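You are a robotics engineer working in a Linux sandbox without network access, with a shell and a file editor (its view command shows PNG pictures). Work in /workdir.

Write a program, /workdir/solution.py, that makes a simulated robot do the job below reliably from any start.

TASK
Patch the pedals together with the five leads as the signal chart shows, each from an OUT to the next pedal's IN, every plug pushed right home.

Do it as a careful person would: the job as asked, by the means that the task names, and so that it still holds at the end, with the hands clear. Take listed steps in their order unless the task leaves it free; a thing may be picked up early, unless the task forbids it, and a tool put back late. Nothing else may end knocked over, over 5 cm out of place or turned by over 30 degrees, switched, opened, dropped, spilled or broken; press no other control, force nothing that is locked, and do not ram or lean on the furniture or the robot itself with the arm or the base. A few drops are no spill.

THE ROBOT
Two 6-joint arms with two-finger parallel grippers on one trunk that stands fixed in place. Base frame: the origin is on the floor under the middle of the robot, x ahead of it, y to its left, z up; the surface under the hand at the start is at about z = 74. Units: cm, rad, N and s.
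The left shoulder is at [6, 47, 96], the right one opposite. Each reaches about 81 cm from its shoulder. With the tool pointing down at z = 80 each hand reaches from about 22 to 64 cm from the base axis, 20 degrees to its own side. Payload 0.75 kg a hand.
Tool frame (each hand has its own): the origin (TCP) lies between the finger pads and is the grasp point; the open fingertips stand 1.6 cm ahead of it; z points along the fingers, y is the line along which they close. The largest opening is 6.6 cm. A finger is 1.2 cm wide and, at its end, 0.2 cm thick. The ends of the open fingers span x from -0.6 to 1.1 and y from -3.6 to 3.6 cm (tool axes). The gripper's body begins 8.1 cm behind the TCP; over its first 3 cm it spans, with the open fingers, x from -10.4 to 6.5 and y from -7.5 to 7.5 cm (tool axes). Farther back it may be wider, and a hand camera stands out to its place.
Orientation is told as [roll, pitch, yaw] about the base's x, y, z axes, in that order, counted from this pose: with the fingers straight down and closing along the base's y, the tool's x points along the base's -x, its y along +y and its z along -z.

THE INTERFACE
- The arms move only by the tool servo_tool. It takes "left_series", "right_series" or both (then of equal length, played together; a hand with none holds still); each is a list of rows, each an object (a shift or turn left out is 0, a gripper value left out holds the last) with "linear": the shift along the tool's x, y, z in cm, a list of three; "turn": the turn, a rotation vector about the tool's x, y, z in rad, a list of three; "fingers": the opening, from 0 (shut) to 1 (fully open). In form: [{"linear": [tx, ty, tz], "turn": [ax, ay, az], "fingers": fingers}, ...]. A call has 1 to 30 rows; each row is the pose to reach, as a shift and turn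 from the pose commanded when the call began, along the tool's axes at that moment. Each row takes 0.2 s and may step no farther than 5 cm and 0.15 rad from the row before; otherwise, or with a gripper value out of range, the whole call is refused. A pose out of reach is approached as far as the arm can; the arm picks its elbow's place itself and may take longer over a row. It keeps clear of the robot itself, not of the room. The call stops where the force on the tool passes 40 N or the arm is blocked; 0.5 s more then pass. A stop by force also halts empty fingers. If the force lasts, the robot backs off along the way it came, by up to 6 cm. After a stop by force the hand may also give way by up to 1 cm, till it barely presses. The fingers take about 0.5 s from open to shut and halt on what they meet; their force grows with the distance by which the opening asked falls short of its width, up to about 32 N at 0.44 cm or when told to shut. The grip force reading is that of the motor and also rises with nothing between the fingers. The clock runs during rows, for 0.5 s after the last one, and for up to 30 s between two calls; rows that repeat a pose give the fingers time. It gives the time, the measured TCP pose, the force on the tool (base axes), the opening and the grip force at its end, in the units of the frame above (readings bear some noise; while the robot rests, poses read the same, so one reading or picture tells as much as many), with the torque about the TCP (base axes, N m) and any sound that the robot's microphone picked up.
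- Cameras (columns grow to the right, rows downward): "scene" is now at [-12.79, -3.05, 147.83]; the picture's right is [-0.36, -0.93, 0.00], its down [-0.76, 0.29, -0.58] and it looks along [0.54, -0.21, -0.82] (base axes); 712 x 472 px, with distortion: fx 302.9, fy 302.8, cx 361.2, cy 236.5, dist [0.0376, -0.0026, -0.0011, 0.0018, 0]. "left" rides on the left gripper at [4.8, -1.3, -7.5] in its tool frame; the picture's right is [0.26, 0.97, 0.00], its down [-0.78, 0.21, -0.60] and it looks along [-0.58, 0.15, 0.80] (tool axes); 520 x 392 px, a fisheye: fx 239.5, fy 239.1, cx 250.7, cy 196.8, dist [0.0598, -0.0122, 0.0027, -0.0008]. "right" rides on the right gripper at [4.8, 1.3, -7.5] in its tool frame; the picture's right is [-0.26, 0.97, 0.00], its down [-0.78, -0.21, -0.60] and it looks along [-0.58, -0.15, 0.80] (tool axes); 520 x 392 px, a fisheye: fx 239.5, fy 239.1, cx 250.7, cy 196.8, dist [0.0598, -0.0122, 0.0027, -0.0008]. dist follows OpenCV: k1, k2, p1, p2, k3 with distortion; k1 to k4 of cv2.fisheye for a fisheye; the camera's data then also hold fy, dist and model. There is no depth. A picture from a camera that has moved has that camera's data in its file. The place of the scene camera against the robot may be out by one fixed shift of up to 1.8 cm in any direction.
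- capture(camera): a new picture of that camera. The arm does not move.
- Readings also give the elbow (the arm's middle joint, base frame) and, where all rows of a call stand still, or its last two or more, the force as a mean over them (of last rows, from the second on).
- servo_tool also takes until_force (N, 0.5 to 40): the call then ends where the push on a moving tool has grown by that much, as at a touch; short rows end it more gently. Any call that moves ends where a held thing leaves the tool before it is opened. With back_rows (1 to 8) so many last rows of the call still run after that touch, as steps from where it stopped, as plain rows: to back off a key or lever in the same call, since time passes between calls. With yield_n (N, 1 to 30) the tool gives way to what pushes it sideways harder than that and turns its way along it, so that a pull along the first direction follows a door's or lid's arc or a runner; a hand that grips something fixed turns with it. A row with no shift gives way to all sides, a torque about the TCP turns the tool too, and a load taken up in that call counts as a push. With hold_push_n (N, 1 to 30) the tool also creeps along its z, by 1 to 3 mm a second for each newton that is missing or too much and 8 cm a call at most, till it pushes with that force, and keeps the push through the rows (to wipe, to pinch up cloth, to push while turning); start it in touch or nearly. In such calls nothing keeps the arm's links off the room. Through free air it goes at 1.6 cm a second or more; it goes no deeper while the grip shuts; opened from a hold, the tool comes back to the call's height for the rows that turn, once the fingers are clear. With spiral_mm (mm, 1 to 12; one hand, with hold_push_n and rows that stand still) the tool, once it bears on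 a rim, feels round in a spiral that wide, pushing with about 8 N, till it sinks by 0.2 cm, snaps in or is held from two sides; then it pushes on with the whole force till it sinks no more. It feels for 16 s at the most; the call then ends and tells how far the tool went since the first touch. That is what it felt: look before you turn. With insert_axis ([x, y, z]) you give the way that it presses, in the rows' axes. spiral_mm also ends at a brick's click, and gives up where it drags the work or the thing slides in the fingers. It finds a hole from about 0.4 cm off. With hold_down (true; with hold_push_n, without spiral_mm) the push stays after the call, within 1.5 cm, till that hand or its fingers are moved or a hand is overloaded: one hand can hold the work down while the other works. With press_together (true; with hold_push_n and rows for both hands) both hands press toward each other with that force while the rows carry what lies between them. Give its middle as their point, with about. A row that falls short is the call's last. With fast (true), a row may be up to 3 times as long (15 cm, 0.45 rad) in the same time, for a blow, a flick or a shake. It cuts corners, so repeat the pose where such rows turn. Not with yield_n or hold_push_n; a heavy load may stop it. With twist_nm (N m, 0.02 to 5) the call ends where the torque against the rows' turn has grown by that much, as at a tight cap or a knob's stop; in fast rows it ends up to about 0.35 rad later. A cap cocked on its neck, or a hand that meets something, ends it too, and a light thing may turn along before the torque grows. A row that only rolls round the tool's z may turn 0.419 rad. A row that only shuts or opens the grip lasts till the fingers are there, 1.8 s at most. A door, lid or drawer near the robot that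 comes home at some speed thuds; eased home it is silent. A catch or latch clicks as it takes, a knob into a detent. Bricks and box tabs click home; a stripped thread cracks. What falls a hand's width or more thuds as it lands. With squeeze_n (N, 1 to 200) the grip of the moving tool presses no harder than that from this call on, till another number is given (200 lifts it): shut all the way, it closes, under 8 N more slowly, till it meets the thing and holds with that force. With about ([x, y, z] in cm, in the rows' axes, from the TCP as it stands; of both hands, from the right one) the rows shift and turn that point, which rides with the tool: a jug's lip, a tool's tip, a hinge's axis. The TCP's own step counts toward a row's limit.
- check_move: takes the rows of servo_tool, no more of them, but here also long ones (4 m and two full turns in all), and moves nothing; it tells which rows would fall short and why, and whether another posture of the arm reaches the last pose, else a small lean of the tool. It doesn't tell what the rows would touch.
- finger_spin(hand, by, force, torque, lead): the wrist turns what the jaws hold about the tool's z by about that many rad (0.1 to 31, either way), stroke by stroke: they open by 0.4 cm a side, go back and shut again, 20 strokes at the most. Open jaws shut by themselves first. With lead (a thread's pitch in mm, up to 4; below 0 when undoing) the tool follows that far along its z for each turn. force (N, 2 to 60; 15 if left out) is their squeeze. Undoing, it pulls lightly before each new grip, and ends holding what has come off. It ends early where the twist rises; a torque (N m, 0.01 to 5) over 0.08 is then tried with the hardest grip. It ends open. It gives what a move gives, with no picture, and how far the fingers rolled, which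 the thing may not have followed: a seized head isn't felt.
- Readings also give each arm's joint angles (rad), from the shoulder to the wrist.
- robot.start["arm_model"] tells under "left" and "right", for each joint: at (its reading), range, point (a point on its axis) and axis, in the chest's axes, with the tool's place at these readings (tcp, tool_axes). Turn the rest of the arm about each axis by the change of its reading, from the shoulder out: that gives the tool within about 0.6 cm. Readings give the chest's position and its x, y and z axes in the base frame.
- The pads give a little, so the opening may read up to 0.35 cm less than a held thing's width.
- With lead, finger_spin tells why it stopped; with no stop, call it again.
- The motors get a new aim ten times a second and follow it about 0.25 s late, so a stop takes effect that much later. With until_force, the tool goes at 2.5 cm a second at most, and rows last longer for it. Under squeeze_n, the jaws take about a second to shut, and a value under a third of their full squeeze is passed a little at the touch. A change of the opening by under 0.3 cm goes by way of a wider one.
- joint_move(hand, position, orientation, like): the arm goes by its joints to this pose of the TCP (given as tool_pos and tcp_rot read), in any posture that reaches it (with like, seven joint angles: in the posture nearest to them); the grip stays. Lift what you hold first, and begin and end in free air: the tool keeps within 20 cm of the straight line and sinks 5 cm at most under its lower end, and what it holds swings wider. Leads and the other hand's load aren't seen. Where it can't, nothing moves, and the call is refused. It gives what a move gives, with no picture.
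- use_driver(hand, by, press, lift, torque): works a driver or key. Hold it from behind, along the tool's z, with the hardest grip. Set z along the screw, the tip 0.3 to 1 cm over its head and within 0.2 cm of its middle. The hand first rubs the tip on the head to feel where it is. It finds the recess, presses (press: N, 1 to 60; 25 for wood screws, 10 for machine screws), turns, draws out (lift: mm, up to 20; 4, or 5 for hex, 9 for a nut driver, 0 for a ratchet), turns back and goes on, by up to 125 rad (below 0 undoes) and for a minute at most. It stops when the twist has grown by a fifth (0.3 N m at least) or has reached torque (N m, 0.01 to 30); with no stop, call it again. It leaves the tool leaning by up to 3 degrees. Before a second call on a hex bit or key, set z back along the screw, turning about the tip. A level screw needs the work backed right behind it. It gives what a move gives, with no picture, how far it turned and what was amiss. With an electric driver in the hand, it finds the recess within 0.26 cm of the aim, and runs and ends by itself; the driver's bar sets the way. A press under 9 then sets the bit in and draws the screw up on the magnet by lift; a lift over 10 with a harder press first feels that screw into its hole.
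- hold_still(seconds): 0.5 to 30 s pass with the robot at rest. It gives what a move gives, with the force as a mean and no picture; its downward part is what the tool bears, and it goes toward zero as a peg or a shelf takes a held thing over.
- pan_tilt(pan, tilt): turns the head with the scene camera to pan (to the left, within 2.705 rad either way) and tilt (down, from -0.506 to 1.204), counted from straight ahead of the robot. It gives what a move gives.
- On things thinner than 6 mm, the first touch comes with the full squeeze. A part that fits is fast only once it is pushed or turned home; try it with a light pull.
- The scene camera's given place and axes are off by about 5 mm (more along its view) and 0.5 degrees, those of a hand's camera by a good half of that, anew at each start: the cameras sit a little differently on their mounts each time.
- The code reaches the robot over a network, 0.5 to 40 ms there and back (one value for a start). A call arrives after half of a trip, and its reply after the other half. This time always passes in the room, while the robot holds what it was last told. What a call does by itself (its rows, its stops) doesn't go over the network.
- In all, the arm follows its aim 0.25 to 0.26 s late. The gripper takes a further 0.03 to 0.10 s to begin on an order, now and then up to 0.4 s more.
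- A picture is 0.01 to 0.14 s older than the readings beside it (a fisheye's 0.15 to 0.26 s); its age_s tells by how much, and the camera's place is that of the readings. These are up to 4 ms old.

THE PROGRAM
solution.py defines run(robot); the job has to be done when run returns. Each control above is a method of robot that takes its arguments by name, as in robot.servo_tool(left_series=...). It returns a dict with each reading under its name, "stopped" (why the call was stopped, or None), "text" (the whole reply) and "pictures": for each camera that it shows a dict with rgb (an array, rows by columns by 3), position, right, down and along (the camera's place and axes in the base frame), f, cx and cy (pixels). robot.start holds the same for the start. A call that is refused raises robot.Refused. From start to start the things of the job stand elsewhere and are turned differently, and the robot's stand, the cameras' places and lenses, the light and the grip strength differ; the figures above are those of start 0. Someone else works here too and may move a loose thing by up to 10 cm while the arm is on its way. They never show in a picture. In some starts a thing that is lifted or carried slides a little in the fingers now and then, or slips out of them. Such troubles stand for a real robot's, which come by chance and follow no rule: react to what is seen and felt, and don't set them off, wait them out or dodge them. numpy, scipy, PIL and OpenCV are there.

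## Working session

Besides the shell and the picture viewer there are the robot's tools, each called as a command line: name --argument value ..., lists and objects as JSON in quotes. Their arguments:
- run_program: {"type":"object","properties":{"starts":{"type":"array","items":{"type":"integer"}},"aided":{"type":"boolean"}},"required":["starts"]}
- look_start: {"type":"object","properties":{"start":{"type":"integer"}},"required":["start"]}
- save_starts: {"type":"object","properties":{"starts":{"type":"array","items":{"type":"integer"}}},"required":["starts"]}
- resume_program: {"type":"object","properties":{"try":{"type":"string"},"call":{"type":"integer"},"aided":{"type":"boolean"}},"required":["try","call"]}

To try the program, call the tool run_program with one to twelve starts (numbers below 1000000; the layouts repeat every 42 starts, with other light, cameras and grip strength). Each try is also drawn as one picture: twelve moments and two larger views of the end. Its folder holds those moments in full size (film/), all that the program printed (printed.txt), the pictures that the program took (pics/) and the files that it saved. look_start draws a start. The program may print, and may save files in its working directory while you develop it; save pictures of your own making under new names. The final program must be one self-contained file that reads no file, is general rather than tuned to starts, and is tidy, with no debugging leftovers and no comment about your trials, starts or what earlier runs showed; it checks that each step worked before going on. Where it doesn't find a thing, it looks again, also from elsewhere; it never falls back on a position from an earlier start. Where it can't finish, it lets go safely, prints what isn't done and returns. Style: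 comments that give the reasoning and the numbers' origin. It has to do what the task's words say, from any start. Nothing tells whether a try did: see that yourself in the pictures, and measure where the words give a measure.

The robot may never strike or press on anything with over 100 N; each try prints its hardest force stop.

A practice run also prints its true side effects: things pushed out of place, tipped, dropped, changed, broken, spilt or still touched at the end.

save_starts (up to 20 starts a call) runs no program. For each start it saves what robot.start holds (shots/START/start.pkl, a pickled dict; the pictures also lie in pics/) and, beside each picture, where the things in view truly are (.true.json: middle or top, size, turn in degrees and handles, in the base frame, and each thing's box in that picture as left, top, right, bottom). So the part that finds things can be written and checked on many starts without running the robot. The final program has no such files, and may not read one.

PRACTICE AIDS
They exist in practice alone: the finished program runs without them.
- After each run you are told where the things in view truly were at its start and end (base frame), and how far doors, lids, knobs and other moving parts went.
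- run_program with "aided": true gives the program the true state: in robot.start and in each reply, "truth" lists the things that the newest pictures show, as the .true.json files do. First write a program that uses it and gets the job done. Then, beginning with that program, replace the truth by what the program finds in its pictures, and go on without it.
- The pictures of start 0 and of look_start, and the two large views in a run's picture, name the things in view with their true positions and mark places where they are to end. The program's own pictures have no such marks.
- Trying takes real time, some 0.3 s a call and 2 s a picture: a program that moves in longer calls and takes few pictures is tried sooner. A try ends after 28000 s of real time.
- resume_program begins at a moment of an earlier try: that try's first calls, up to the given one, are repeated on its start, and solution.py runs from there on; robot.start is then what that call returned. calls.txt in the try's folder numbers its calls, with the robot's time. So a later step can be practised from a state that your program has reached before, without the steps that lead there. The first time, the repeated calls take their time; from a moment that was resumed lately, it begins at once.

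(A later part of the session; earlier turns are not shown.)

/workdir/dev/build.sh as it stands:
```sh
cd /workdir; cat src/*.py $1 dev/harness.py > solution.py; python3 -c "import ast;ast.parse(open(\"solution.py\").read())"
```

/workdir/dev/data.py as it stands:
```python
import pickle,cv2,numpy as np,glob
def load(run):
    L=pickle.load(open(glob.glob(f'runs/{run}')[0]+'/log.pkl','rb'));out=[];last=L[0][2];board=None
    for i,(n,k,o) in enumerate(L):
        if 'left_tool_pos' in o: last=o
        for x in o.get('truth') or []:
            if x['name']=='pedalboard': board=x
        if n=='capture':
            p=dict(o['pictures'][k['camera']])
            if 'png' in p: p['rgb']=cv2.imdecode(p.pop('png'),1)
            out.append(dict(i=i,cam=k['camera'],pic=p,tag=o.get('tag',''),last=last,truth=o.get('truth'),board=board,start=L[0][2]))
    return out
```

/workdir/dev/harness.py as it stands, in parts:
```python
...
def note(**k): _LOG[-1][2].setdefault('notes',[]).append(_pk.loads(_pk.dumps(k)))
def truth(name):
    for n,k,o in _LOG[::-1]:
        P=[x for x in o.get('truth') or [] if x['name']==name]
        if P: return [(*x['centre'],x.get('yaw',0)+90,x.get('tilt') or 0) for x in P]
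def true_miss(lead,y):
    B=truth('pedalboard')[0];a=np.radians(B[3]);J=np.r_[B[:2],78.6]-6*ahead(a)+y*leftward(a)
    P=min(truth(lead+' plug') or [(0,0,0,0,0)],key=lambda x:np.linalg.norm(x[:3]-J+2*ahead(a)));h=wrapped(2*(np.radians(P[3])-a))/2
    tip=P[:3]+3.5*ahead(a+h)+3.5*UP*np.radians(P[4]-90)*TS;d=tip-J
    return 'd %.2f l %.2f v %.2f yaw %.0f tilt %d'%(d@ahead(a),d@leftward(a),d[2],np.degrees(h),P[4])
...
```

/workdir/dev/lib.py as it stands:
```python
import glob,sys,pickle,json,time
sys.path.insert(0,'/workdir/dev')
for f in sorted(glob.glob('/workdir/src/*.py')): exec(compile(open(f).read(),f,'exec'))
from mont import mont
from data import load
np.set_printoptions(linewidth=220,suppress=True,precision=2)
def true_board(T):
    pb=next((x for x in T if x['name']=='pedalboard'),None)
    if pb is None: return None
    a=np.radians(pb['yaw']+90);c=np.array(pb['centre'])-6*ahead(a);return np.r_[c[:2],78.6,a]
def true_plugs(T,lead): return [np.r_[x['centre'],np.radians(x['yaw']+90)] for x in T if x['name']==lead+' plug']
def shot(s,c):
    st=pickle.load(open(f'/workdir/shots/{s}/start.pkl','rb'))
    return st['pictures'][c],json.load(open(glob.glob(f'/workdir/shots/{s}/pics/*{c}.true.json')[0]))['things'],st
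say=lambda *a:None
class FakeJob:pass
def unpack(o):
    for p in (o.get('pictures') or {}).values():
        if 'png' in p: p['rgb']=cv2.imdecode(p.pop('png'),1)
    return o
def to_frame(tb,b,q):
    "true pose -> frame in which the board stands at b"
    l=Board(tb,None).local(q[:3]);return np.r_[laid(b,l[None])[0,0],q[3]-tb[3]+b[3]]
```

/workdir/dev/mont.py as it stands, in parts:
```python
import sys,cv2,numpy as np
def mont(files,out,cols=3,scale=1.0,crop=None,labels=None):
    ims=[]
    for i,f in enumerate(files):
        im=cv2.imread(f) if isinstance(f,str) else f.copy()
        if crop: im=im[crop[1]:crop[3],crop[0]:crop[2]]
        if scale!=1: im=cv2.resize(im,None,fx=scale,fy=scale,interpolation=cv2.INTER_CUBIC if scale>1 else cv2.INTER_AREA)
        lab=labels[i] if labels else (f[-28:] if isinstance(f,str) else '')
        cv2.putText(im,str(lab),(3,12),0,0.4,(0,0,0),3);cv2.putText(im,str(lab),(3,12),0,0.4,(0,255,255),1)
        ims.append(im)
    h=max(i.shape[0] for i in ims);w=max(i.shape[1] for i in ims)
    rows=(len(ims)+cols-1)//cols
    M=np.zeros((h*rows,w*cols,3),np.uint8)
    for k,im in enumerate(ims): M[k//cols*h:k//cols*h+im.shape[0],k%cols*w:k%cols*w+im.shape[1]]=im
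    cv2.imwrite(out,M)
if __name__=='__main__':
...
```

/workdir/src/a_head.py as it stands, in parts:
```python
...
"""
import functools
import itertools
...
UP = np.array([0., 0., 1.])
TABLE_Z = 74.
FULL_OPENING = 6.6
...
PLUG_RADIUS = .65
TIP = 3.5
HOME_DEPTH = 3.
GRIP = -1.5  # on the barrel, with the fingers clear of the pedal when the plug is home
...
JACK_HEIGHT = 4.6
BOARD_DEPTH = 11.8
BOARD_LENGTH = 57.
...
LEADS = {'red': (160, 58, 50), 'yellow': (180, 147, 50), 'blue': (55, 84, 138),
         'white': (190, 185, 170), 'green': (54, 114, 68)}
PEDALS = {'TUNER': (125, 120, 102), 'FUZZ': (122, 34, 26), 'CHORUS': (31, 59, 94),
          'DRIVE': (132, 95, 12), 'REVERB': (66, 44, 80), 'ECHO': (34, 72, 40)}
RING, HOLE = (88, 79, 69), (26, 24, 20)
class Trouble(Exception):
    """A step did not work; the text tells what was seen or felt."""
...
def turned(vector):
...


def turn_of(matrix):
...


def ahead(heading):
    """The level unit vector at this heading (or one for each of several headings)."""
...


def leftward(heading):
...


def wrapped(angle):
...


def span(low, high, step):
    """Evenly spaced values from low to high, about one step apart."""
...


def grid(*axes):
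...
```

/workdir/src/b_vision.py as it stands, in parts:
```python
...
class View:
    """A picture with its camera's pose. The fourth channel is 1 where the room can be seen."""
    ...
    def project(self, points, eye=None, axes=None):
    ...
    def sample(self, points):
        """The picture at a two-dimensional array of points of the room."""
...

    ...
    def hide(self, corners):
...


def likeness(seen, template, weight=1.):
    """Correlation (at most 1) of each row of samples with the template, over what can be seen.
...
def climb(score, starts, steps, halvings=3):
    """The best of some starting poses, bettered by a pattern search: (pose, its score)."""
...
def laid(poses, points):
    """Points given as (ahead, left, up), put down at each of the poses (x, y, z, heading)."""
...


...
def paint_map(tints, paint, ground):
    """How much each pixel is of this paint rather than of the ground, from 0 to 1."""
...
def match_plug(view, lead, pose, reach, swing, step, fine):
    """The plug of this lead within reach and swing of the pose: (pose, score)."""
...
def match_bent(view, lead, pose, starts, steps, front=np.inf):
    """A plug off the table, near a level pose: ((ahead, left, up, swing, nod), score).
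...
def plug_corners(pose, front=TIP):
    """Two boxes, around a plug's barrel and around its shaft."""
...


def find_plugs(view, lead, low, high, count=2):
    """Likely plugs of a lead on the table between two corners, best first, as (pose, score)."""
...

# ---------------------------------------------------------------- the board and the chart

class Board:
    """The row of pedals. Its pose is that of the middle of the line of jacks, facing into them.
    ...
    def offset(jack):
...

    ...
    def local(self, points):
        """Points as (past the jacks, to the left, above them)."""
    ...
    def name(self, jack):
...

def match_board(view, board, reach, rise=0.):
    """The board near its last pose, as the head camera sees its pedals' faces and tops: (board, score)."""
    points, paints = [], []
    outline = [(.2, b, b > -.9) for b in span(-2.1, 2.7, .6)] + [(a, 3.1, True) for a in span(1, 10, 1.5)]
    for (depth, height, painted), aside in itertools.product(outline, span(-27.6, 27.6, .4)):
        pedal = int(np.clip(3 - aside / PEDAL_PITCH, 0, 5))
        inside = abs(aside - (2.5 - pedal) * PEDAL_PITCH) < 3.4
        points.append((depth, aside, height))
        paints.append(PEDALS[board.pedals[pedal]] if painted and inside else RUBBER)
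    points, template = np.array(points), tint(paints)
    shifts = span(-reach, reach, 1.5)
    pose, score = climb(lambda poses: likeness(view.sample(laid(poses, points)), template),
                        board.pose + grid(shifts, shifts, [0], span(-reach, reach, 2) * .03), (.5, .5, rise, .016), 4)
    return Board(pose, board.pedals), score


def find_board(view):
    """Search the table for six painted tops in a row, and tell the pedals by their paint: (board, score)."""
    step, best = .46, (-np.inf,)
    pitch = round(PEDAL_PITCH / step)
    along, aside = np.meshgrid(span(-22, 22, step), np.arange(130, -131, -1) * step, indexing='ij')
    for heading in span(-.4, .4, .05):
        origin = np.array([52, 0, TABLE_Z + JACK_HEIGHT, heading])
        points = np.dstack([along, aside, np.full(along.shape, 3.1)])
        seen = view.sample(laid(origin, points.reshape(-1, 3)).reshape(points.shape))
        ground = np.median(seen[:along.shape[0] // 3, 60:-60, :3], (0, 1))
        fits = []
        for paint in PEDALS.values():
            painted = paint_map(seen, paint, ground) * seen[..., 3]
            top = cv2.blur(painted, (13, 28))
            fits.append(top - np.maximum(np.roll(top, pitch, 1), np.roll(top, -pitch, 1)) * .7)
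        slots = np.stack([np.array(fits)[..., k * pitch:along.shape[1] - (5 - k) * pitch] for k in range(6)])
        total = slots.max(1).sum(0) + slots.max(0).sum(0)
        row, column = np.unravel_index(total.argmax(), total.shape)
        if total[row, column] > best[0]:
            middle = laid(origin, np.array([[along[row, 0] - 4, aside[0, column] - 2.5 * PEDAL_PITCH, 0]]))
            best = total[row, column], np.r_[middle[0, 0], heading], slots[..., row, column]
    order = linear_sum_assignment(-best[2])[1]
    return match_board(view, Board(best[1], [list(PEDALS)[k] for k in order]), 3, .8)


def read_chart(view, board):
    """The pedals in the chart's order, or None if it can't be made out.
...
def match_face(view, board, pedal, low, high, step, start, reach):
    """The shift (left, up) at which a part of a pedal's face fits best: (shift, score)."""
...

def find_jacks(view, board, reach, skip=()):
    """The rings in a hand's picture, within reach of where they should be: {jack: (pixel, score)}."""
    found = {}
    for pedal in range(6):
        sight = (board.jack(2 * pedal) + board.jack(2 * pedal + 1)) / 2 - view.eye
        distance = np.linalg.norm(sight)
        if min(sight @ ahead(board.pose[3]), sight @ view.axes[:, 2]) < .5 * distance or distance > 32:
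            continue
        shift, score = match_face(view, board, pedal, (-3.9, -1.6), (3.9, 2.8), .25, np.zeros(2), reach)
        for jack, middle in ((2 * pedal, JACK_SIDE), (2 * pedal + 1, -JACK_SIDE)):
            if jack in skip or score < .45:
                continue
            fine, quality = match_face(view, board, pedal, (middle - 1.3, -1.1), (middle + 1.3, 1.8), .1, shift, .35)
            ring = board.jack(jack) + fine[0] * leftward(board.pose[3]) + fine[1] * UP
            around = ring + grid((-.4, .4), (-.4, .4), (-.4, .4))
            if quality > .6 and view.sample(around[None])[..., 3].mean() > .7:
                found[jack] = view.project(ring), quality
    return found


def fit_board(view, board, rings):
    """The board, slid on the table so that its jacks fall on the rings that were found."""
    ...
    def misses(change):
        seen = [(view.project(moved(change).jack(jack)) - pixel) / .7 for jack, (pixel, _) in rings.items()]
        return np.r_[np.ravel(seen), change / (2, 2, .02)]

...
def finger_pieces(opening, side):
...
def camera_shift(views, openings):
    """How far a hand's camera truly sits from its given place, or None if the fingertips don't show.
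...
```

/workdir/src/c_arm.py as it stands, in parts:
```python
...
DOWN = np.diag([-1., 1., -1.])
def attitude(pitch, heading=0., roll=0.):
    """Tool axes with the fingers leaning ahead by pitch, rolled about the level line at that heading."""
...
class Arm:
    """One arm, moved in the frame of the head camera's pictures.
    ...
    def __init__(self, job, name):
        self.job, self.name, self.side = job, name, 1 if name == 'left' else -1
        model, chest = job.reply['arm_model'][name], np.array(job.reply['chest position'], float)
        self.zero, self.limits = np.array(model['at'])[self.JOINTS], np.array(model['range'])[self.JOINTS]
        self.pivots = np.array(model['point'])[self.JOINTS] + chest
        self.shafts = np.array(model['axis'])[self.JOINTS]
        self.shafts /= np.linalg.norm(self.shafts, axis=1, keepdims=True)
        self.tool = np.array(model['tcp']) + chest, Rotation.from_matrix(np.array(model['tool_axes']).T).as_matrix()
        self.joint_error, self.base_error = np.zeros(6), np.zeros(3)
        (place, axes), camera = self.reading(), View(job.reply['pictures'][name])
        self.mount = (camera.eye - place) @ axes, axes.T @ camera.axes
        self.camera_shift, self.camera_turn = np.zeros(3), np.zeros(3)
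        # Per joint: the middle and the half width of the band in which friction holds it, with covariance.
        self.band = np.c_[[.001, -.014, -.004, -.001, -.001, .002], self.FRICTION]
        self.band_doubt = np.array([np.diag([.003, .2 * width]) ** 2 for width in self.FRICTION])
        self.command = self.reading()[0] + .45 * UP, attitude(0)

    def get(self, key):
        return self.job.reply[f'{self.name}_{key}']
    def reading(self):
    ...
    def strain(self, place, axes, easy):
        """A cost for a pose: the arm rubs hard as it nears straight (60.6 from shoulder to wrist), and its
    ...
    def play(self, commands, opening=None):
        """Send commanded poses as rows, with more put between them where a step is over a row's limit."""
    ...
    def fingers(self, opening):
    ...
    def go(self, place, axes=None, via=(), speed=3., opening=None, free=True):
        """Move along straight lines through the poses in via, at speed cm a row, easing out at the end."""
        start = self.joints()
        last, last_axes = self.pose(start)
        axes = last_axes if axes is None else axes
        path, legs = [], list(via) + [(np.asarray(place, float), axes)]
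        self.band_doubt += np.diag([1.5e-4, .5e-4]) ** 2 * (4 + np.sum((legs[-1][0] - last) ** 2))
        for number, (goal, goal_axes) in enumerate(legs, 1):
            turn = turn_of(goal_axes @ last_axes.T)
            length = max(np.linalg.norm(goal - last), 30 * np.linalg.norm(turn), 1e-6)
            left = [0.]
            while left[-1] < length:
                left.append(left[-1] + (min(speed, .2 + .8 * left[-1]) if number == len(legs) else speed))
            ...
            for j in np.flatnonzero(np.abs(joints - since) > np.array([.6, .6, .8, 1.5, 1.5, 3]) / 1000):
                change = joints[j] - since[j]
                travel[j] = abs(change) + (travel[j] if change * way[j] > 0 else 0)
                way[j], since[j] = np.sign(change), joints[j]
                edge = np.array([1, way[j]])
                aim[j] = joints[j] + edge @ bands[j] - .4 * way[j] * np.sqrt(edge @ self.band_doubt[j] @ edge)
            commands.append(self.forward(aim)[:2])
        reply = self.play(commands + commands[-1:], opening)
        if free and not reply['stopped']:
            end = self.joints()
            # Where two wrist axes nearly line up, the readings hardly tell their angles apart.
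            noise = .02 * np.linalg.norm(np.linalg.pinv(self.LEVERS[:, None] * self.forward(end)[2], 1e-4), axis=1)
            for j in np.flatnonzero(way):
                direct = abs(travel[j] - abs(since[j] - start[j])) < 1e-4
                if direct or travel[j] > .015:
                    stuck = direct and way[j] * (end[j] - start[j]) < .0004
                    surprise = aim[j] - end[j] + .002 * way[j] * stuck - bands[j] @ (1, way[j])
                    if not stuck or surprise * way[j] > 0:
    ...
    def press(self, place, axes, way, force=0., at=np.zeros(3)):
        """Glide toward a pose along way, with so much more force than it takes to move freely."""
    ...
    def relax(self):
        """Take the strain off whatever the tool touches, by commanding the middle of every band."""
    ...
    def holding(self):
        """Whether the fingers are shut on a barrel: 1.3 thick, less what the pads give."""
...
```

```bash
cd /workdir; paste <(grep "REP red" runs/016_start108/say.txt | cut -d' ' -f4- | awk '{printf "%-88s\n",$0}') <(grep "REP green" runs/016_start110/say.txt | sed 's/.*B-A/B-A/')
```

```text
start A [30.7 23.7 74.7] B-A 2.7 4.4 z 74.6 head -32 tilt 90 B 33.4 28.1                	B-A -0.2 5.2 z 74.6 head 2 tilt 90 B 37.2 36.0
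up A [30.6 23.7 78.9] B-A 2.8 4.4 z 74.6 head -15 tilt 90 B 33.4 28.1                   	B-A -0.1 5.2 z 74.7 head 2 tilt 90 B 37.2 36.2
up A [30.5 23.6 83. ] B-A 3.0 4.7 z 74.7 head -13 tilt 90 B 33.5 28.3                   	B-A 0.0 5.5 z 74.6 head 3 tilt 90 B 37.2 36.5
up A [30.6 23.6 87. ] B-A 3.0 5.0 z 74.6 head -13 tilt 90 B 33.6 28.6                   	B-A 0.0 5.6 z 74.7 head 13 tilt 83 B 37.3 36.5
up A [30.7 23.6 91. ] B-A 4.5 6.4 z 74.7 head 82 tilt 83 B 35.2 30.0                    	B-A -0.2 5.6 z 74.8 head 28 tilt 82 B 37.3 36.5
up A [30.6 23.6 94.9] B-A 2.8 6.4 z 75.0 head 82 tilt 77 B 33.4 30.0                    	B-A -0.2 5.4 z 75.4 head 64 tilt 70 B 37.4 36.4
up A [30.5 23.6 99. ] B-A -2.4 5.7 z 76.0 head 92 tilt 58 B 28.1 29.3                   	B-A -1.8 5.1 z 76.0 head -262 tilt 57 B 35.7 36.2
a over A [35.3 33.4 99. ] B-A -6.8 -1.6 z 76.4 head 93 tilt 49 B 28.5 31.8              	B-A -2.2 3.8 z 76.1 head -259 tilt 55 B 32.6 36.7
a down A [35.4 33.3 93.2] B-A -6.8 -0.9 z 75.7 head 37 tilt 63 B 28.6 32.4              	B-A -2.9 3.8 z 75.3 head 53 tilt 72 B 31.9 36.8
a down A [35.4 33.4 89.2] B-A -3.4 -1.8 z 74.9 head -13 tilt 79 B 32.0 31.6             	B-A -2.5 3.5 z 75.3 head 27 tilt 71 B 32.2 36.5
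a down A [35.4 33.3 85. ] B-A -3.4 -2.0 z 74.9 head -21 tilt 79 B 32.0 31.3             	B-A -2.4 3.3 z 75.3 head 16 tilt 72 B 32.2 36.2
a high A [36.4 33.4 83.1] B-A -0.1 -2.4 z 74.6 head -30 tilt 90 B 36.3 31.0             	B-A -3.6 3.5 z 75.1 head 13 tilt 75 B 32.0 36.4
a stage A [36.6 33.3 78.8] B-A -0.5 -2.6 z 74.7 head -30 tilt 90 B 36.1 30.7            	B-A -2.4 3.8 z 74.7 head 5 tilt 83 B 33.1 36.8
a HOME A [43.4 33.3 78.6] B-A -1.7 -3.4 z 74.7 head -42 tilt 90 B 41.7 29.9             	B-A -3.2 7.7 z 74.7 head 16 tilt 90 B 39.4 40.6
b over A [35.3 39.2 99.2] B-A -2.3 -1.2 z 76.0 head 90 tilt 57 B 33.0 38.0              	B-A -1.7 2.3 z 76.1 head -262 tilt 56 B 32.9 41.4
b down A [35.3 39.4 93.2] B-A -2.7 -0.9 z 75.2 head 26 tilt 73 B 32.6 38.5              	B-A -2.4 2.5 z 75.3 head 47 tilt 71 B 32.3 41.6
b down A [35.4 39.4 89.1] B-A -2.5 -1.0 z 75.0 head -5 tilt 78 B 32.9 38.4              	B-A -2.3 2.4 z 75.3 head 18 tilt 72 B 32.4 41.3
b down A [35.4 39.3 85.1] B-A -2.6 -1.2 z 74.9 head -11 tilt 79 B 32.8 38.1             	B-A -2.1 2.0 z 75.3 head 8 tilt 72 B 32.5 41.0
b high A [36.4 33.4 83.1] B-A 0.7 5.1 z 74.6 head 2 tilt 90 B 37.1 38.5                 	B-A -1.0 8.3 z 74.6 head 20 tilt 90 B 34.7 41.2
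b stage A [36.4 33.3 78.6] B-A 0.8 4.7 z 74.6 head 2 tilt 90 B 37.2 38.0                	B-A -0.9 8.0 z 74.7 head 20 tilt 90 B 34.8 40.9
b HOME A [43.5 33.2 78.8] B-A -2.6 6.9 z 74.7 head 12 tilt 90 B 40.9 40.1               	B-A -5.5 9.9 z 74.7 head 28 tilt 90 B 36.8 42.8
c over A [31.3 43.3 98.9] B-A -1.4 0.4 z 75.9 head 95 tilt 59 B 29.9 43.7               	B-A -1.5 1.4 z 76.1 head -262 tilt 56 B 29.3 44.6
c down A [31.3 43.4 93.1] B-A -1.2 0.1 z 76.1 head 9 tilt 56 B 30.1 43.5                	B-A -1.2 0.7 z 76.2 head 16 tilt 52 B 29.6 43.9
c down A [31.4 43.3 89.1] B-A -1.6 0.1 z 75.9 head -1 tilt 60 B 29.8 43.4               	B-A -1.6 0.6 z 75.9 head -2 tilt 58 B 29.2 43.6
c down A [31.3 43.2 85.1] B-A -1.9 0.3 z 75.8 head -5 tilt 62 B 29.4 43.5               	B-A -1.9 0.7 z 75.9 head -6 tilt 60 B 28.9 43.7
c high A [36.3 33.4 83.1] B-A -1.7 10.5 z 74.6 head 27 tilt 90 B 34.6 43.9              	B-A -2.4 10.3 z 74.7 head 23 tilt 82 B 33.2 43.2
c stage A [36.4 33.2 78.7] B-A -1.6 10.2 z 74.6 head 27 tilt 90 B 34.8 43.4             	B-A -2.1 10.3 z 74.7 head 22 tilt 85 B 33.5 43.2
c HOME A [43.5 33.3 78.8] B-A -7.8 11.6 z 74.7 head 43 tilt 90 B 35.7 44.9              	B-A -8.1 11.7 z 74.7 head 43 tilt 90 B 34.3 44.5
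d over A [29.2 37.4 98.9] B-A -2.0 5.5 z 75.9 head 92 tilt 58 B 27.2 42.9               	B-A -1.8 5.4 z 76.0 head -261 tilt 56 B 27.0 42.6
d down A [29.6 37.2 93.3] B-A -2.2 5.4 z 76.1 head 53 tilt 56 B 27.4 42.6               	B-A -1.4 5.2 z 76.2 head 54 tilt 53 B 27.2 42.2
d down A [29.5 37.3 89.1] B-A -2.0 4.7 z 76.1 head 26 tilt 55 B 27.5 42.0               	B-A -1.4 4.6 z 76.1 head 24 tilt 54 B 27.3 41.7
d down A [29.5 37.4 85.1] B-A -1.9 4.3 z 76.1 head 5 tilt 56 B 27.6 41.7                	B-A -1.3 4.2 z 76.1 head 1 tilt 56 B 27.4 41.2
d high A [36.5 33.4 83.1] B-A -3.7 11.3 z 74.6 head 38 tilt 90 B 32.8 44.7              	B-A -5.5 9.5 z 75.0 head 24 tilt 77 B 30.1 42.5
d stage A [36.5 33.2 78.8] B-A -3.4 11.1 z 74.7 head 37 tilt 90 B 33.1 44.3             	B-A -4.0 9.9 z 74.7 head 29 tilt 83 B 31.4 42.8
d HOME A [43.4 33.3 78.8] B-A -9.6 12.4 z 74.7 head 51 tilt 90 B 33.8 45.7              	B-A -8.9 12.0 z 74.7 head 47 tilt 90 B 33.6 45.0
end A [39.6 33.2 75.2] B-A -6.5 10.7 z 74.6 head 45 tilt 90 B 33.1 43.9                 	B-A -5.7 10.2 z 74.6 head 41 tilt 90 B 32.7 43.1
```

View /workdir/runs/016_start108/film.png

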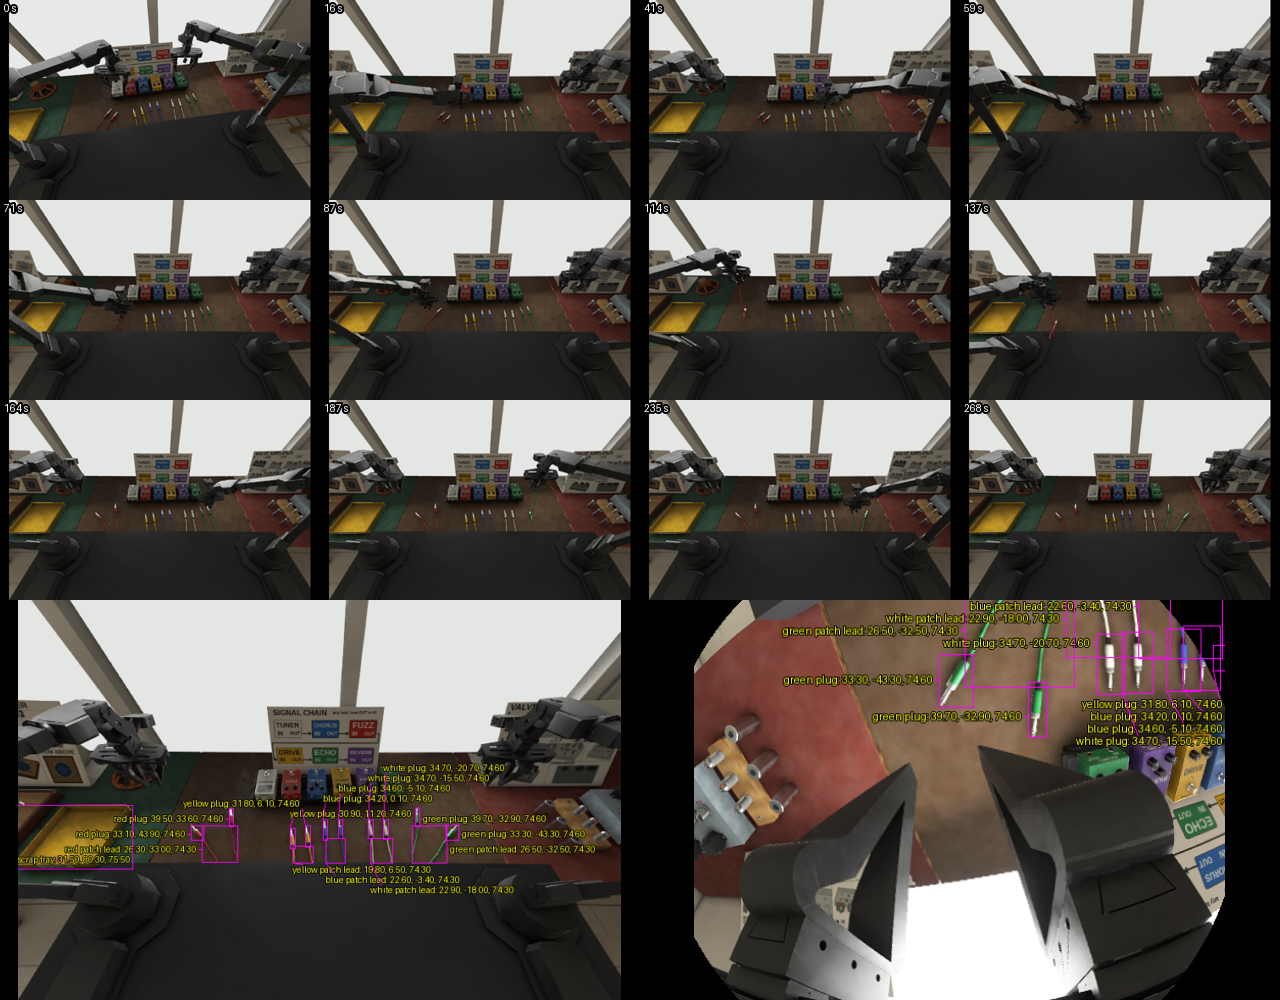

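```bash
cd /workdir && cat > dev/land.py <<'E'
exec(open('dev/lib.py').read())
rows=[]
for f in sorted(sum([glob.glob(f'runs/{p}/log.pkl') for p in sys.argv[1:]],[])):
    L=pickle.load(open(f,'rb'));tb=None;hist={l:[] for l in LEADS};seen=set()
    for i,(n,k,o) in enumerate(L):
        T=o.get('truth') or []
        b=true_board(T);tb=b if b is not None else tb
        if tb is None: continue
        B=Board(tb,None)
        for l in LEADS:
            P=true_plugs(T,l)
            if len(P)<2 or l in seen: continue
            Q=[np.r_[B.local(p[:3]),np.degrees(wrapped(2*(p[3]-tb[3]))/2)] for p in P]
            if max(q[2] for q in Q)<-3.6: hist[l]=Q
            ins=[q for q in Q if q[0]>-.9 and abs(q[2])<.3]
            if len(ins)==1 and len(hist[l]) and n=='capture':
                seen.add(l);a=ins[0];b=[q for q in Q if q is not a][0]
                s=np.sign(b[1]-a[1]);h=sorted(hist[l],key=lambda q:s*q[1]);a0,b0=h
                rows.append((f[5:17],l,a0[0],s*(a0[1]-a[1]),b0[0],s*(b0[1]-a[1]),s*b0[3],b[0],s*(b[1]-a[1]),s*b[3],b[2]+3.95))
for r in sorted(rows,key=lambda r:r[5]): print('%s %-6s A0 %5.1f %5.1f | B0 %5.1f %5.1f %4.0f -> %5.1f %5.1f %4.0f z%.1f'%r)
E
python3 dev/land.py '01[245]*'; python3 - <<'E'
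exec(open('dev/lib.py').read())
ims=[];lab=[]
for run in ('015_start109','015_start108'):
    for i,(n,k,o) in enumerate(pickle.load(open(f'runs/{run}/log.pkl','rb'))):
        if n=='capture' and o.get('notes') and i<112 and i>60 and o['notes'][0]['tag'].split()[0] in('hover','low'):
            unpack(o);ims.append(o['pictures'][k['camera']]['rgb'][...,::-1].copy());lab.append(f"{i} {o['notes'][0]['tag']}")
mont([ims[k] for k in (0,1,2,3,8,9)],'tmp/a.png',3,.9,labels=[lab[k] for k in (0,1,2,3,8,9)])
E
```

```text
015_start108 green  A0  -8.2  -5.8 | B0  -8.6  -0.4    5 ->  -3.4   1.1  -21 z0.1
015_start109 red    A0 -15.2  -0.2 | B0 -15.2   4.9   -3 ->  -4.4   7.5   15 z0.1
012_start35/ blue   A0  -8.7   1.0 | B0 -10.8   5.7   24 ->  -5.6   9.9   31 z-0.0
012_start35/ red    A0 -14.2   0.8 | B0 -13.3   6.0  -11 ->  -7.7  10.8   40 z0.1
012_start35/ yellow A0  -8.6   1.5 | B0  -7.1   6.8  -20 ->  -1.2  12.8   -0 z4.0
015_start108 yellow A0 -12.6   2.1 | B0 -13.3   7.1    8 -> -10.4  11.5   50 z0.1
012_start0/l white  A0  -7.5   2.4 | B0  -6.5   7.7   -9 ->  -5.4   9.2   28 z0.1
015_start108 white  A0 -10.8   2.6 | B0 -10.6   7.8   -2 ->  -8.1  11.1   41 z0.1
012_start35/ white  A0  -6.7   5.4 | B0  -6.6   9.9   -4 ->  -6.1  10.6   34 z0.1
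012_start0/l yellow A0 -14.0   7.2 | B0 -10.4  12.6  -30 ->  -6.3  11.9   34 z0.1
012_start0/l green  A0 -10.2   8.7 | B0  -7.3  13.5  -31 ->  -7.4  12.5   39 z0.1
012_start0/l blue   A0  -9.1  10.7 | B0  -8.6  14.5   -7 ->  -8.3  13.6   45 z0.1
015_start108 blue   A0 -10.5   9.6 | B0 -10.3  15.0   -2 ->  -9.6  15.2   52 z0.1
012_start35/ green  A0  -9.0  13.5 | B0  -6.8  18.0  -28 ->  -9.5  13.9   49 z0.1
```

View /workdir/tmp/a.png

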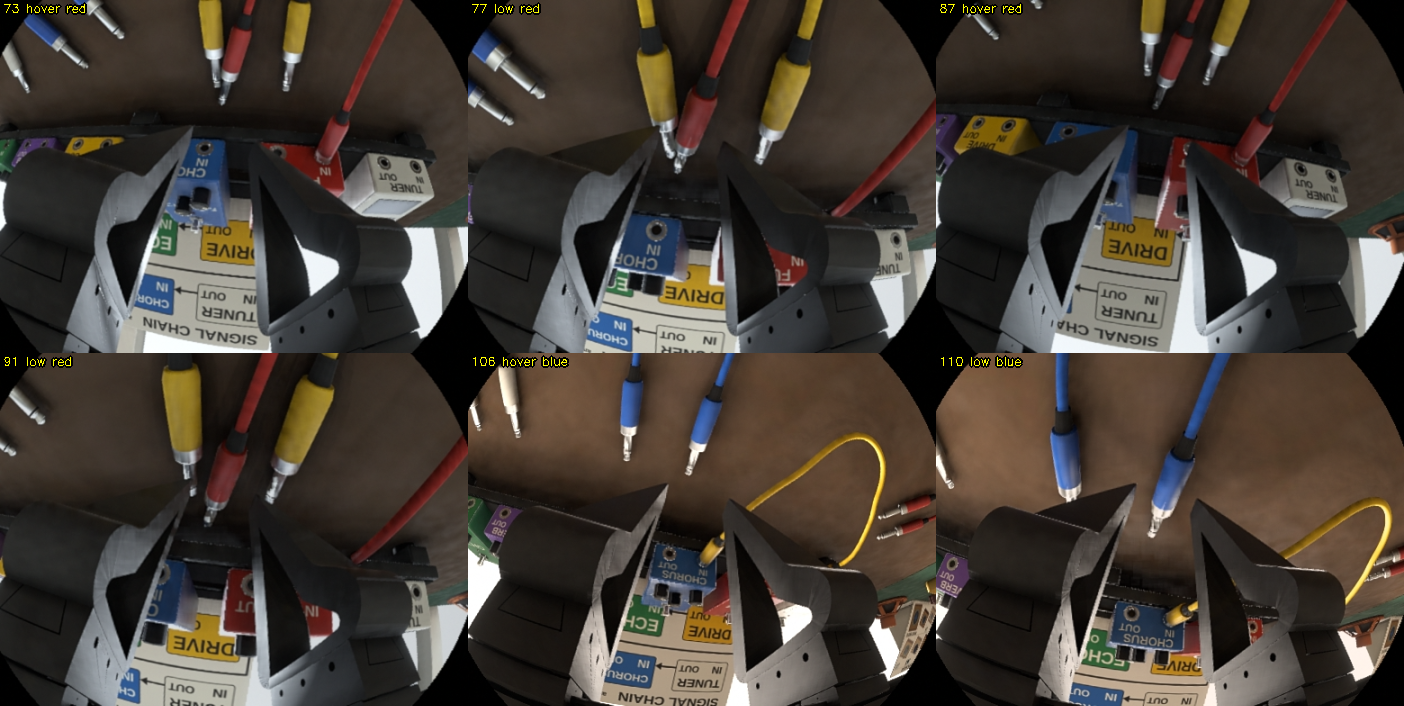

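```bash
cd /workdir && python3 - <<'E'
exec(open('dev/lib.py').read())
L=pickle.load(open('runs/015_start108/log.pkl','rb'))
def V(i):
    o=unpack(L[i][2]);v=View(o['pictures']['scene']);v.eye=o['notes'][0]['eye'];return v
v=V(64)
print(find_plugs(v,'blue',(17,-58),(58,58)))
ims=[V(i).lens['rgb'][110:230,240:470,::-1] for i in (27,64,228,308)]
mont(ims,'tmp/a.png',2,3,labels=[27,64,228,308])
E
```

```text
[(array([34.89, -5.47, 74.65,  0.08]), 0.8901386857032776), (array([47.88,  5.08, 74.65, -2.9 ]), 0.5898988842964172), (array([34.82, -0.25, 74.65,  0.07]), 0.5634031295776367), (array([48.61, -0.8 , 74.65, -1.55]), 0.4963126480579376), (array([30.92,  0.9 , 74.65,  0.61]), 0.3767927289009094)]
```

View /workdir/tmp/a.png

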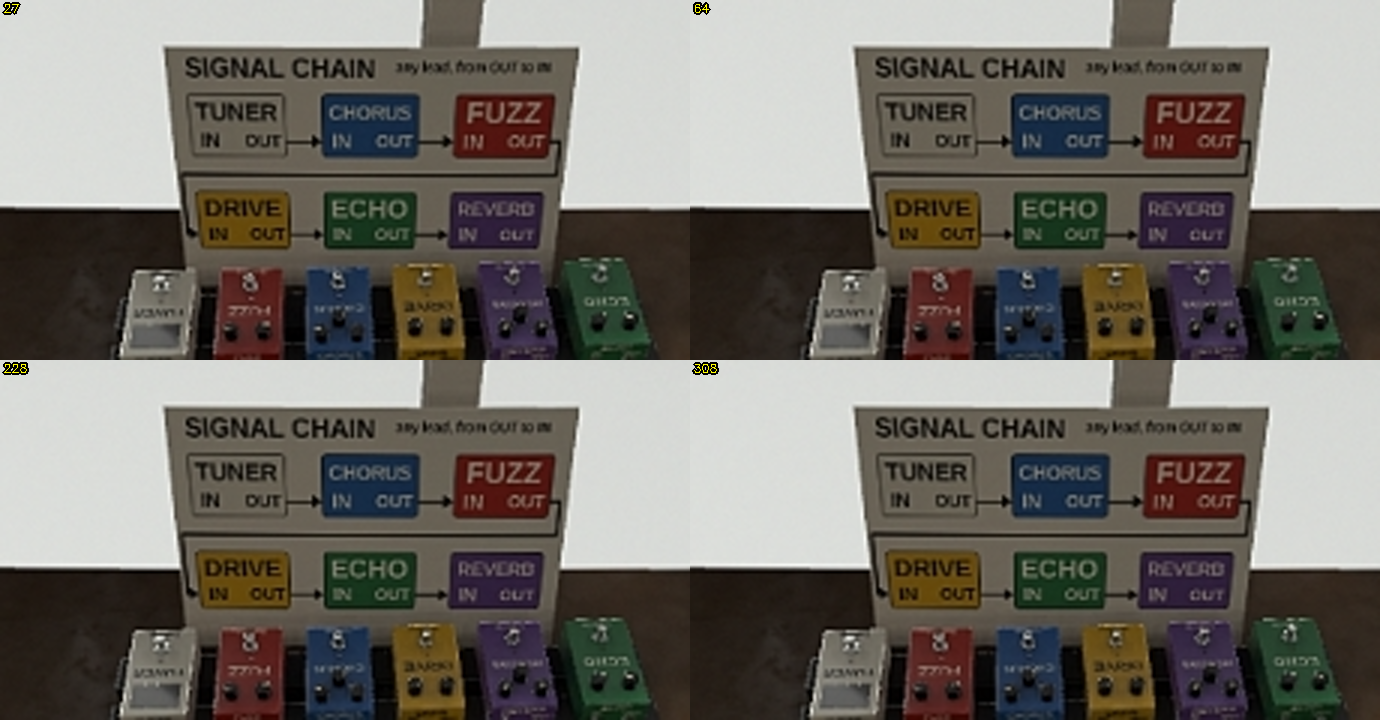

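```bash
cd /workdir && cp -r src dev/src_v1 && python3 - <<'E'
import re
p='src/b_vision.py';s=open(p).read()
s=s.replace('''def match_board(view, board, reach, rise=0.):
    """The board near its last pose, as the head camera sees its pedals' faces and tops: (board, score)."""''','''def match_board(view, board):
    """The board near a rough pose, as the head camera sees its pedals' faces and tops: (board, score)."""''')
s=s.replace('''    shifts = span(-reach, reach, 1.5)
    pose, score = climb(lambda poses: likeness(view.sample(laid(poses, points)), template),
                        board.pose + grid(shifts, shifts, [0], span(-reach, reach, 2) * .03), (.5, .5, rise, .016), 4)
    return Board(pose, board.pedals), score
''','''    shifts = span(-3, 3, 1.5)
    pose, score = climb(lambda poses: likeness(view.sample(laid(poses, points)), template),
                        board.pose + grid(shifts, shifts, [0], span(-.09, .09, .06)), (.5, .5, .8, .016), 4)
    return Board(pose, board.pedals), score


def follow_board(view, board, first_view, first_board, reach):
    """Where the pedals' tops have got to since the first picture: (board, score). No lead hides them."""
    points = grid(span(-.2, BOARD_DEPTH, .6), span(-BOARD_LENGTH / 2, BOARD_LENGTH / 2, .6), [3.1])
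    template = first_view.sample(laid(first_board.pose, points))[0, :, :3]
    shifts = span(-reach, reach, 1.5)
    pose, score = climb(lambda poses: likeness(view.sample(laid(poses, points)), template),
                        board.pose + grid(shifts, shifts, [0], span(-reach, reach, 2) * .03), (.5, .5, 0, .016), 5)
    return Board(pose, board.pedals), score
''')
s=s.replace("for k in order]), 3, .8)","for k in order]))")
s=s.replace('''def find_jacks(view, board, reach, skip=()):
    """The rings in a hand's picture, within reach of where they should be: {jack: (pixel, score)}."""''','''def find_jacks(view, board, reach, filled=()):
    """The jacks in a hand's picture, within reach of where they should be: {jack: (pixel, its doubt)}.

    A free jack is told by its ring, a filled one less exactly by the whole face of its pedal.
    """''')
s=s.replace('''            if jack in skip or score < .45:
                continue
            fine, quality = match_face(view, board, pedal, (middle - 1.3, -1.1), (middle + 1.3, 1.8), .1, shift, .35)
            ring = board.jack(jack) + fine[0] * leftward(board.pose[3]) + fine[1] * UP
            around = ring + grid((-.4, .4), (-.4, .4), (-.4, .4))
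            if quality > .6 and view.sample(around[None])[..., 3].mean() > .7:
                found[jack] = view.project(ring), quality
''','''            if jack in filled and score > .6:
                found[jack] = view.project(board.jack(jack) + shift @ (leftward(board.pose[3]), UP)), 3.
            elif jack not in filled and score > .45:
                fine, fit = match_face(view, board, pedal, (middle - 1.3, -1.1), (middle + 1.3, 1.8), .1, shift, .35)
                ring = board.jack(jack) + fine @ (leftward(board.pose[3]), UP)
                around = ring + grid((-.4, .4), (-.4, .4), (-.4, .4))
                if fit > .6 and view.sample(around[None])[..., 3].mean() > .7:
                    found[jack] = view.project(ring), .7
''')
s=s.replace("- pixel) / .7 for jack, (pixel, _) in rings.items()]","- pixel) / doubt for jack, (pixel, doubt) in rings.items()]")
s=s.replace('''# ---------------------------------------------------------------- the board and the chart
''','''def free_grip(view, pose, failed):
    """Where on a plug's barrel, and how wide open, the fingertips come down on the bare table.

    Returns (place along the plug, opening, area of other plugs and cables that is still in the way).
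    """
    along, aside = np.meshgrid(span(-5, 1, .1), span(-3, 3, .1))
    points = np.dstack([along, aside, 0 * along])
    seen = view.sample(laid(pose, points.reshape(-1, 3)).reshape(points.shape))
    ground = np.median(seen[(np.abs(aside) > .8) & (seen[..., 3] > 0), :3], 0)
    busy = np.max([paint_map(seen, paint, ground) for paint in LEADS.values()], 0) * seen[..., 3] > .5
    choices = []
    for place, opening in grid((GRIP + .3, GRIP, GRIP - .4, GRIP - .8, GRIP - 1.2), (2.5, 2, 1.6)):
        under = (np.abs(along - place) < .9) & (np.abs(aside) > .85) & (np.abs(aside) < opening / 2 + .5)
        area = .01 * np.sum(busy & under)
        choices.append((area + .05 * abs(place - GRIP) - .06 * opening + .2 * failed.count(place), place, opening, area))
    return min(choices)[1:]


# ---------------------------------------------------------------- the board and the chart
''')
open(p,'w').write(s)
p='src/c_arm.py';s=open(p).read()
s=s.replace('''        if free and not reply['stopped']:
            end''','''        if free and reply['stopped']:
            raise Trouble(f"the {self.name} arm was stopped: {reply['stopped']}")
        if free:
            end''')
s=re.sub(r"    def settle\(.*?return reply\n\n","",s,flags=re.S)
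s=s.replace('''        self.command = self.reading()[0] + .45 * UP, attitude(0)
''','''        self.command = self.reading()[0] + .45 * UP, attitude(0)
        self.touch_height = .6  # the lowest, against the calibration, that the fingertips have met the table
''')
s=s.replace('''        """Move along straight lines through the poses in via, at speed cm a row, easing out at the end."""''','''        """Move along straight lines through the poses in via, at speed cm a row, easing out at the end.

        A free move is one that should touch nothing.
        """''')
open(p,'w').write(s)
E
cat > src/d_plan.py <<'E'

# ---------------------------------------------------------------- planning

def body(pose):
    """Points along a plug, seen from above."""
    return pose[:2] + np.outer(span(-3, 3, 1), ahead(pose[3])[:2])


def outline(poses):
    """Points on a lead's plugs and, roughly, on its cable, whose 30 cm make a loop 13 deep behind them."""
    first, second = (pose[:2] - 4.5 * ahead(pose[3])[:2] for pose in (poses[0], poses[-1]))
    pulls = (first + .3 * (second - first) - 17 * ahead(poses[0][3])[:2],
             second + .3 * (first - second) - 17 * ahead(poses[-1][3])[:2])
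    t = span(0, 1, .025)[:, None]
    loop = (1 - t) ** 3 * first + 3 * t * (1 - t) * ((1 - t) * pulls[0] + t * pulls[1]) + t ** 3 * second
    return np.vstack([loop] + [body(pose) for pose in poses])


def hindrance(points, pose, room):
    """From 0 to about room: how far these points come into the room that fingers need around a plug."""
    return max(room - np.linalg.norm(points[:, None] - body(pose), axis=-1).min(), 0) ** 2 / room


def splay(apart):
    """How far a loose plug turns away from the other of its lead when they are this far apart."""
    return np.sign(apart) * np.interp(abs(apart), (5, 8, 11, 15), (0, .25, .7, .9))


def landing(board, jack, pose):
    """Where the second plug of a lead gets to from this pose while the first is put into a jack.

    The cable is a springy U. If the first plug moves away sideways, it opens into a V and the second
    stays back, at most 14.5 to the side. If not, the U shoves the second plug up to the board.
    """
    depth, left, height = board.local(pose[:3]) - (0, board.offset(jack), 0)
    apart = np.sign(left) * np.interp(abs(left), (0, 5, 7, 12, 18), (1, 8, 10.5, 12, 14.5))
    depth = np.interp(abs(left), (5, 7, 12, 18), (-4, *[min(.6 * depth - 2.3, -5)] * 2, -9.5))
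    place = laid(board.pose, np.array([[depth, board.offset(jack) + apart, height]]))[0, 0]
    return np.r_[place, board.pose[3] + splay(apart)]


def plan(board, links, done, plugs, failures):
    """Which plug of which untouched lead goes into which jack next: (lead, pose, jack).

    Any lead fits any link, so all orders are weighed by how free each plug will lie when its turn
    comes: of the leads still on the table, and of the finished ones that hang over it.
    """
    hanging = {link: outline([board.plug(jack) for jack in link]) for link in links}
    lying = {lead: outline(poses) for lead, poses in plugs.items()}

    @functools.cache
    def costs(lead, plug, link, jack):
        """The cost of this start in itself, and what each other lead and each other link adds to it."""
        first, second = plugs[lead][plug], plugs[lead][plug - 1]
        left, other_left = (board.local(pose[:3])[1] - board.offset(jack) for pose in (first, second))
        landed = landing(board, jack, second)
        crossed = other_left * (board.offset(sum(link) - jack) - board.offset(jack)) < 0
        twisted = other_left * (second[:3] - first[:3]) @ leftward(first[3]) <= 0
        own = .003 * left ** 2 + .2 * np.clip(9 - abs(other_left), 0, 5) ** 2 + 3 * crossed + 3 * twisted
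        dragged = [second + (landed - second) * share for share in (.33, .67)]

        def added(points, room):
            return (hindrance(points, first, room) + hindrance(points, landed, room + .5)
                    + .4 * max(hindrance(points, pose, room) for pose in dragged))

        return own + failures(lead, first), {**{other: added(lying[other], 2.5) for other in lying},
                                             **{other: added(hanging[other], 3.5) for other in links}}

    @functools.cache
    def best(leads, hung):
        choices = []
        for lead, link in itertools.product(leads, set(links) - hung):
            rest = best(leads - {lead}, hung | {link})[0]
            for plug, jack in itertools.product(range(len(plugs[lead])), link):
                own, added = costs(lead, plug, link, jack)
                choices.append((rest + own + sum(added[other] for other in (leads - {lead}) | hung), lead, plug, jack))
        return min(choices, default=(0.,))

    cost, lead, plug, jack = best(frozenset(plugs), frozenset(done))
    say('plan', round(cost, 1), lead, plug, jack, 'landing', landing(board, jack, plugs[lead][plug - 1]))  #D
    return lead, plugs[lead][plug], jack


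# The platform that the arms stand on, and points on the outside of a hand (tool axes).
PLATFORM = np.array([[-30, -70, 60], [18., 70, 83]])
HAND = np.vstack([grid((-10.4, -3, 6.5), (-2.5, 2.5), (-8.1, -11)), grid((-3, 3), (-7.5, -4, 4, 7.5), (-8.1, -11))]
                 + [(piece[:4] + share * (piece[4:] - piece[:4]))
                    for side in (1, -1) for piece in finger_pieces(2.8, side) for share in (0, .25, .5, .75)])


def clearance(points, low, high):
    """The least distance of the points from a box, negative inside."""
    outside = np.maximum(low - points, points - high)
    return np.min(np.linalg.norm(np.maximum(outside, 0), axis=1) + np.minimum(outside.max(1), 0))


def grip_place(pose, axes, opening=0., along=GRIP):
    """Where the tool stands with its pads on a plug's barrel and its lowest fingertip level with its underside."""
    tips = grid((-.15, 1.05), (-opening / 2, opening / 2), [1.6]) @ axes.T
    height = pose[2] - PLUG_RADIUS - tips[:, 2].min()
    # The pads meet the barrel at the height of its axis, 0.45 to the camera's side of the tool's z.
    pad = axes @ (.45, 0, 0) + axes[:, 2] * (pose[2] - height - .45 * axes[2, 0]) / axes[2, 2]
    return pose[:3] + along * ahead(pose[3]) - pad
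E
rm src/d_job.py; cat > src/e_job.py <<'E'


# ---------------------------------------------------------------- the job

class Grip:
    """A plug in a hand: its middle and its axis in tool axes, and the tool's pitch against that axis."""

    def __init__(self, arm, lead, pose, pitch):
        place, axes = arm.pose()
        self.arm, self.lead, self.pitch = arm, lead, pitch
        self.middle, self.axis = (pose[:3] - place) @ axes, ahead(pose[3]) @ axes

    @property
    def tip(self):
        return self.middle + TIP * self.axis

    def pose(self):
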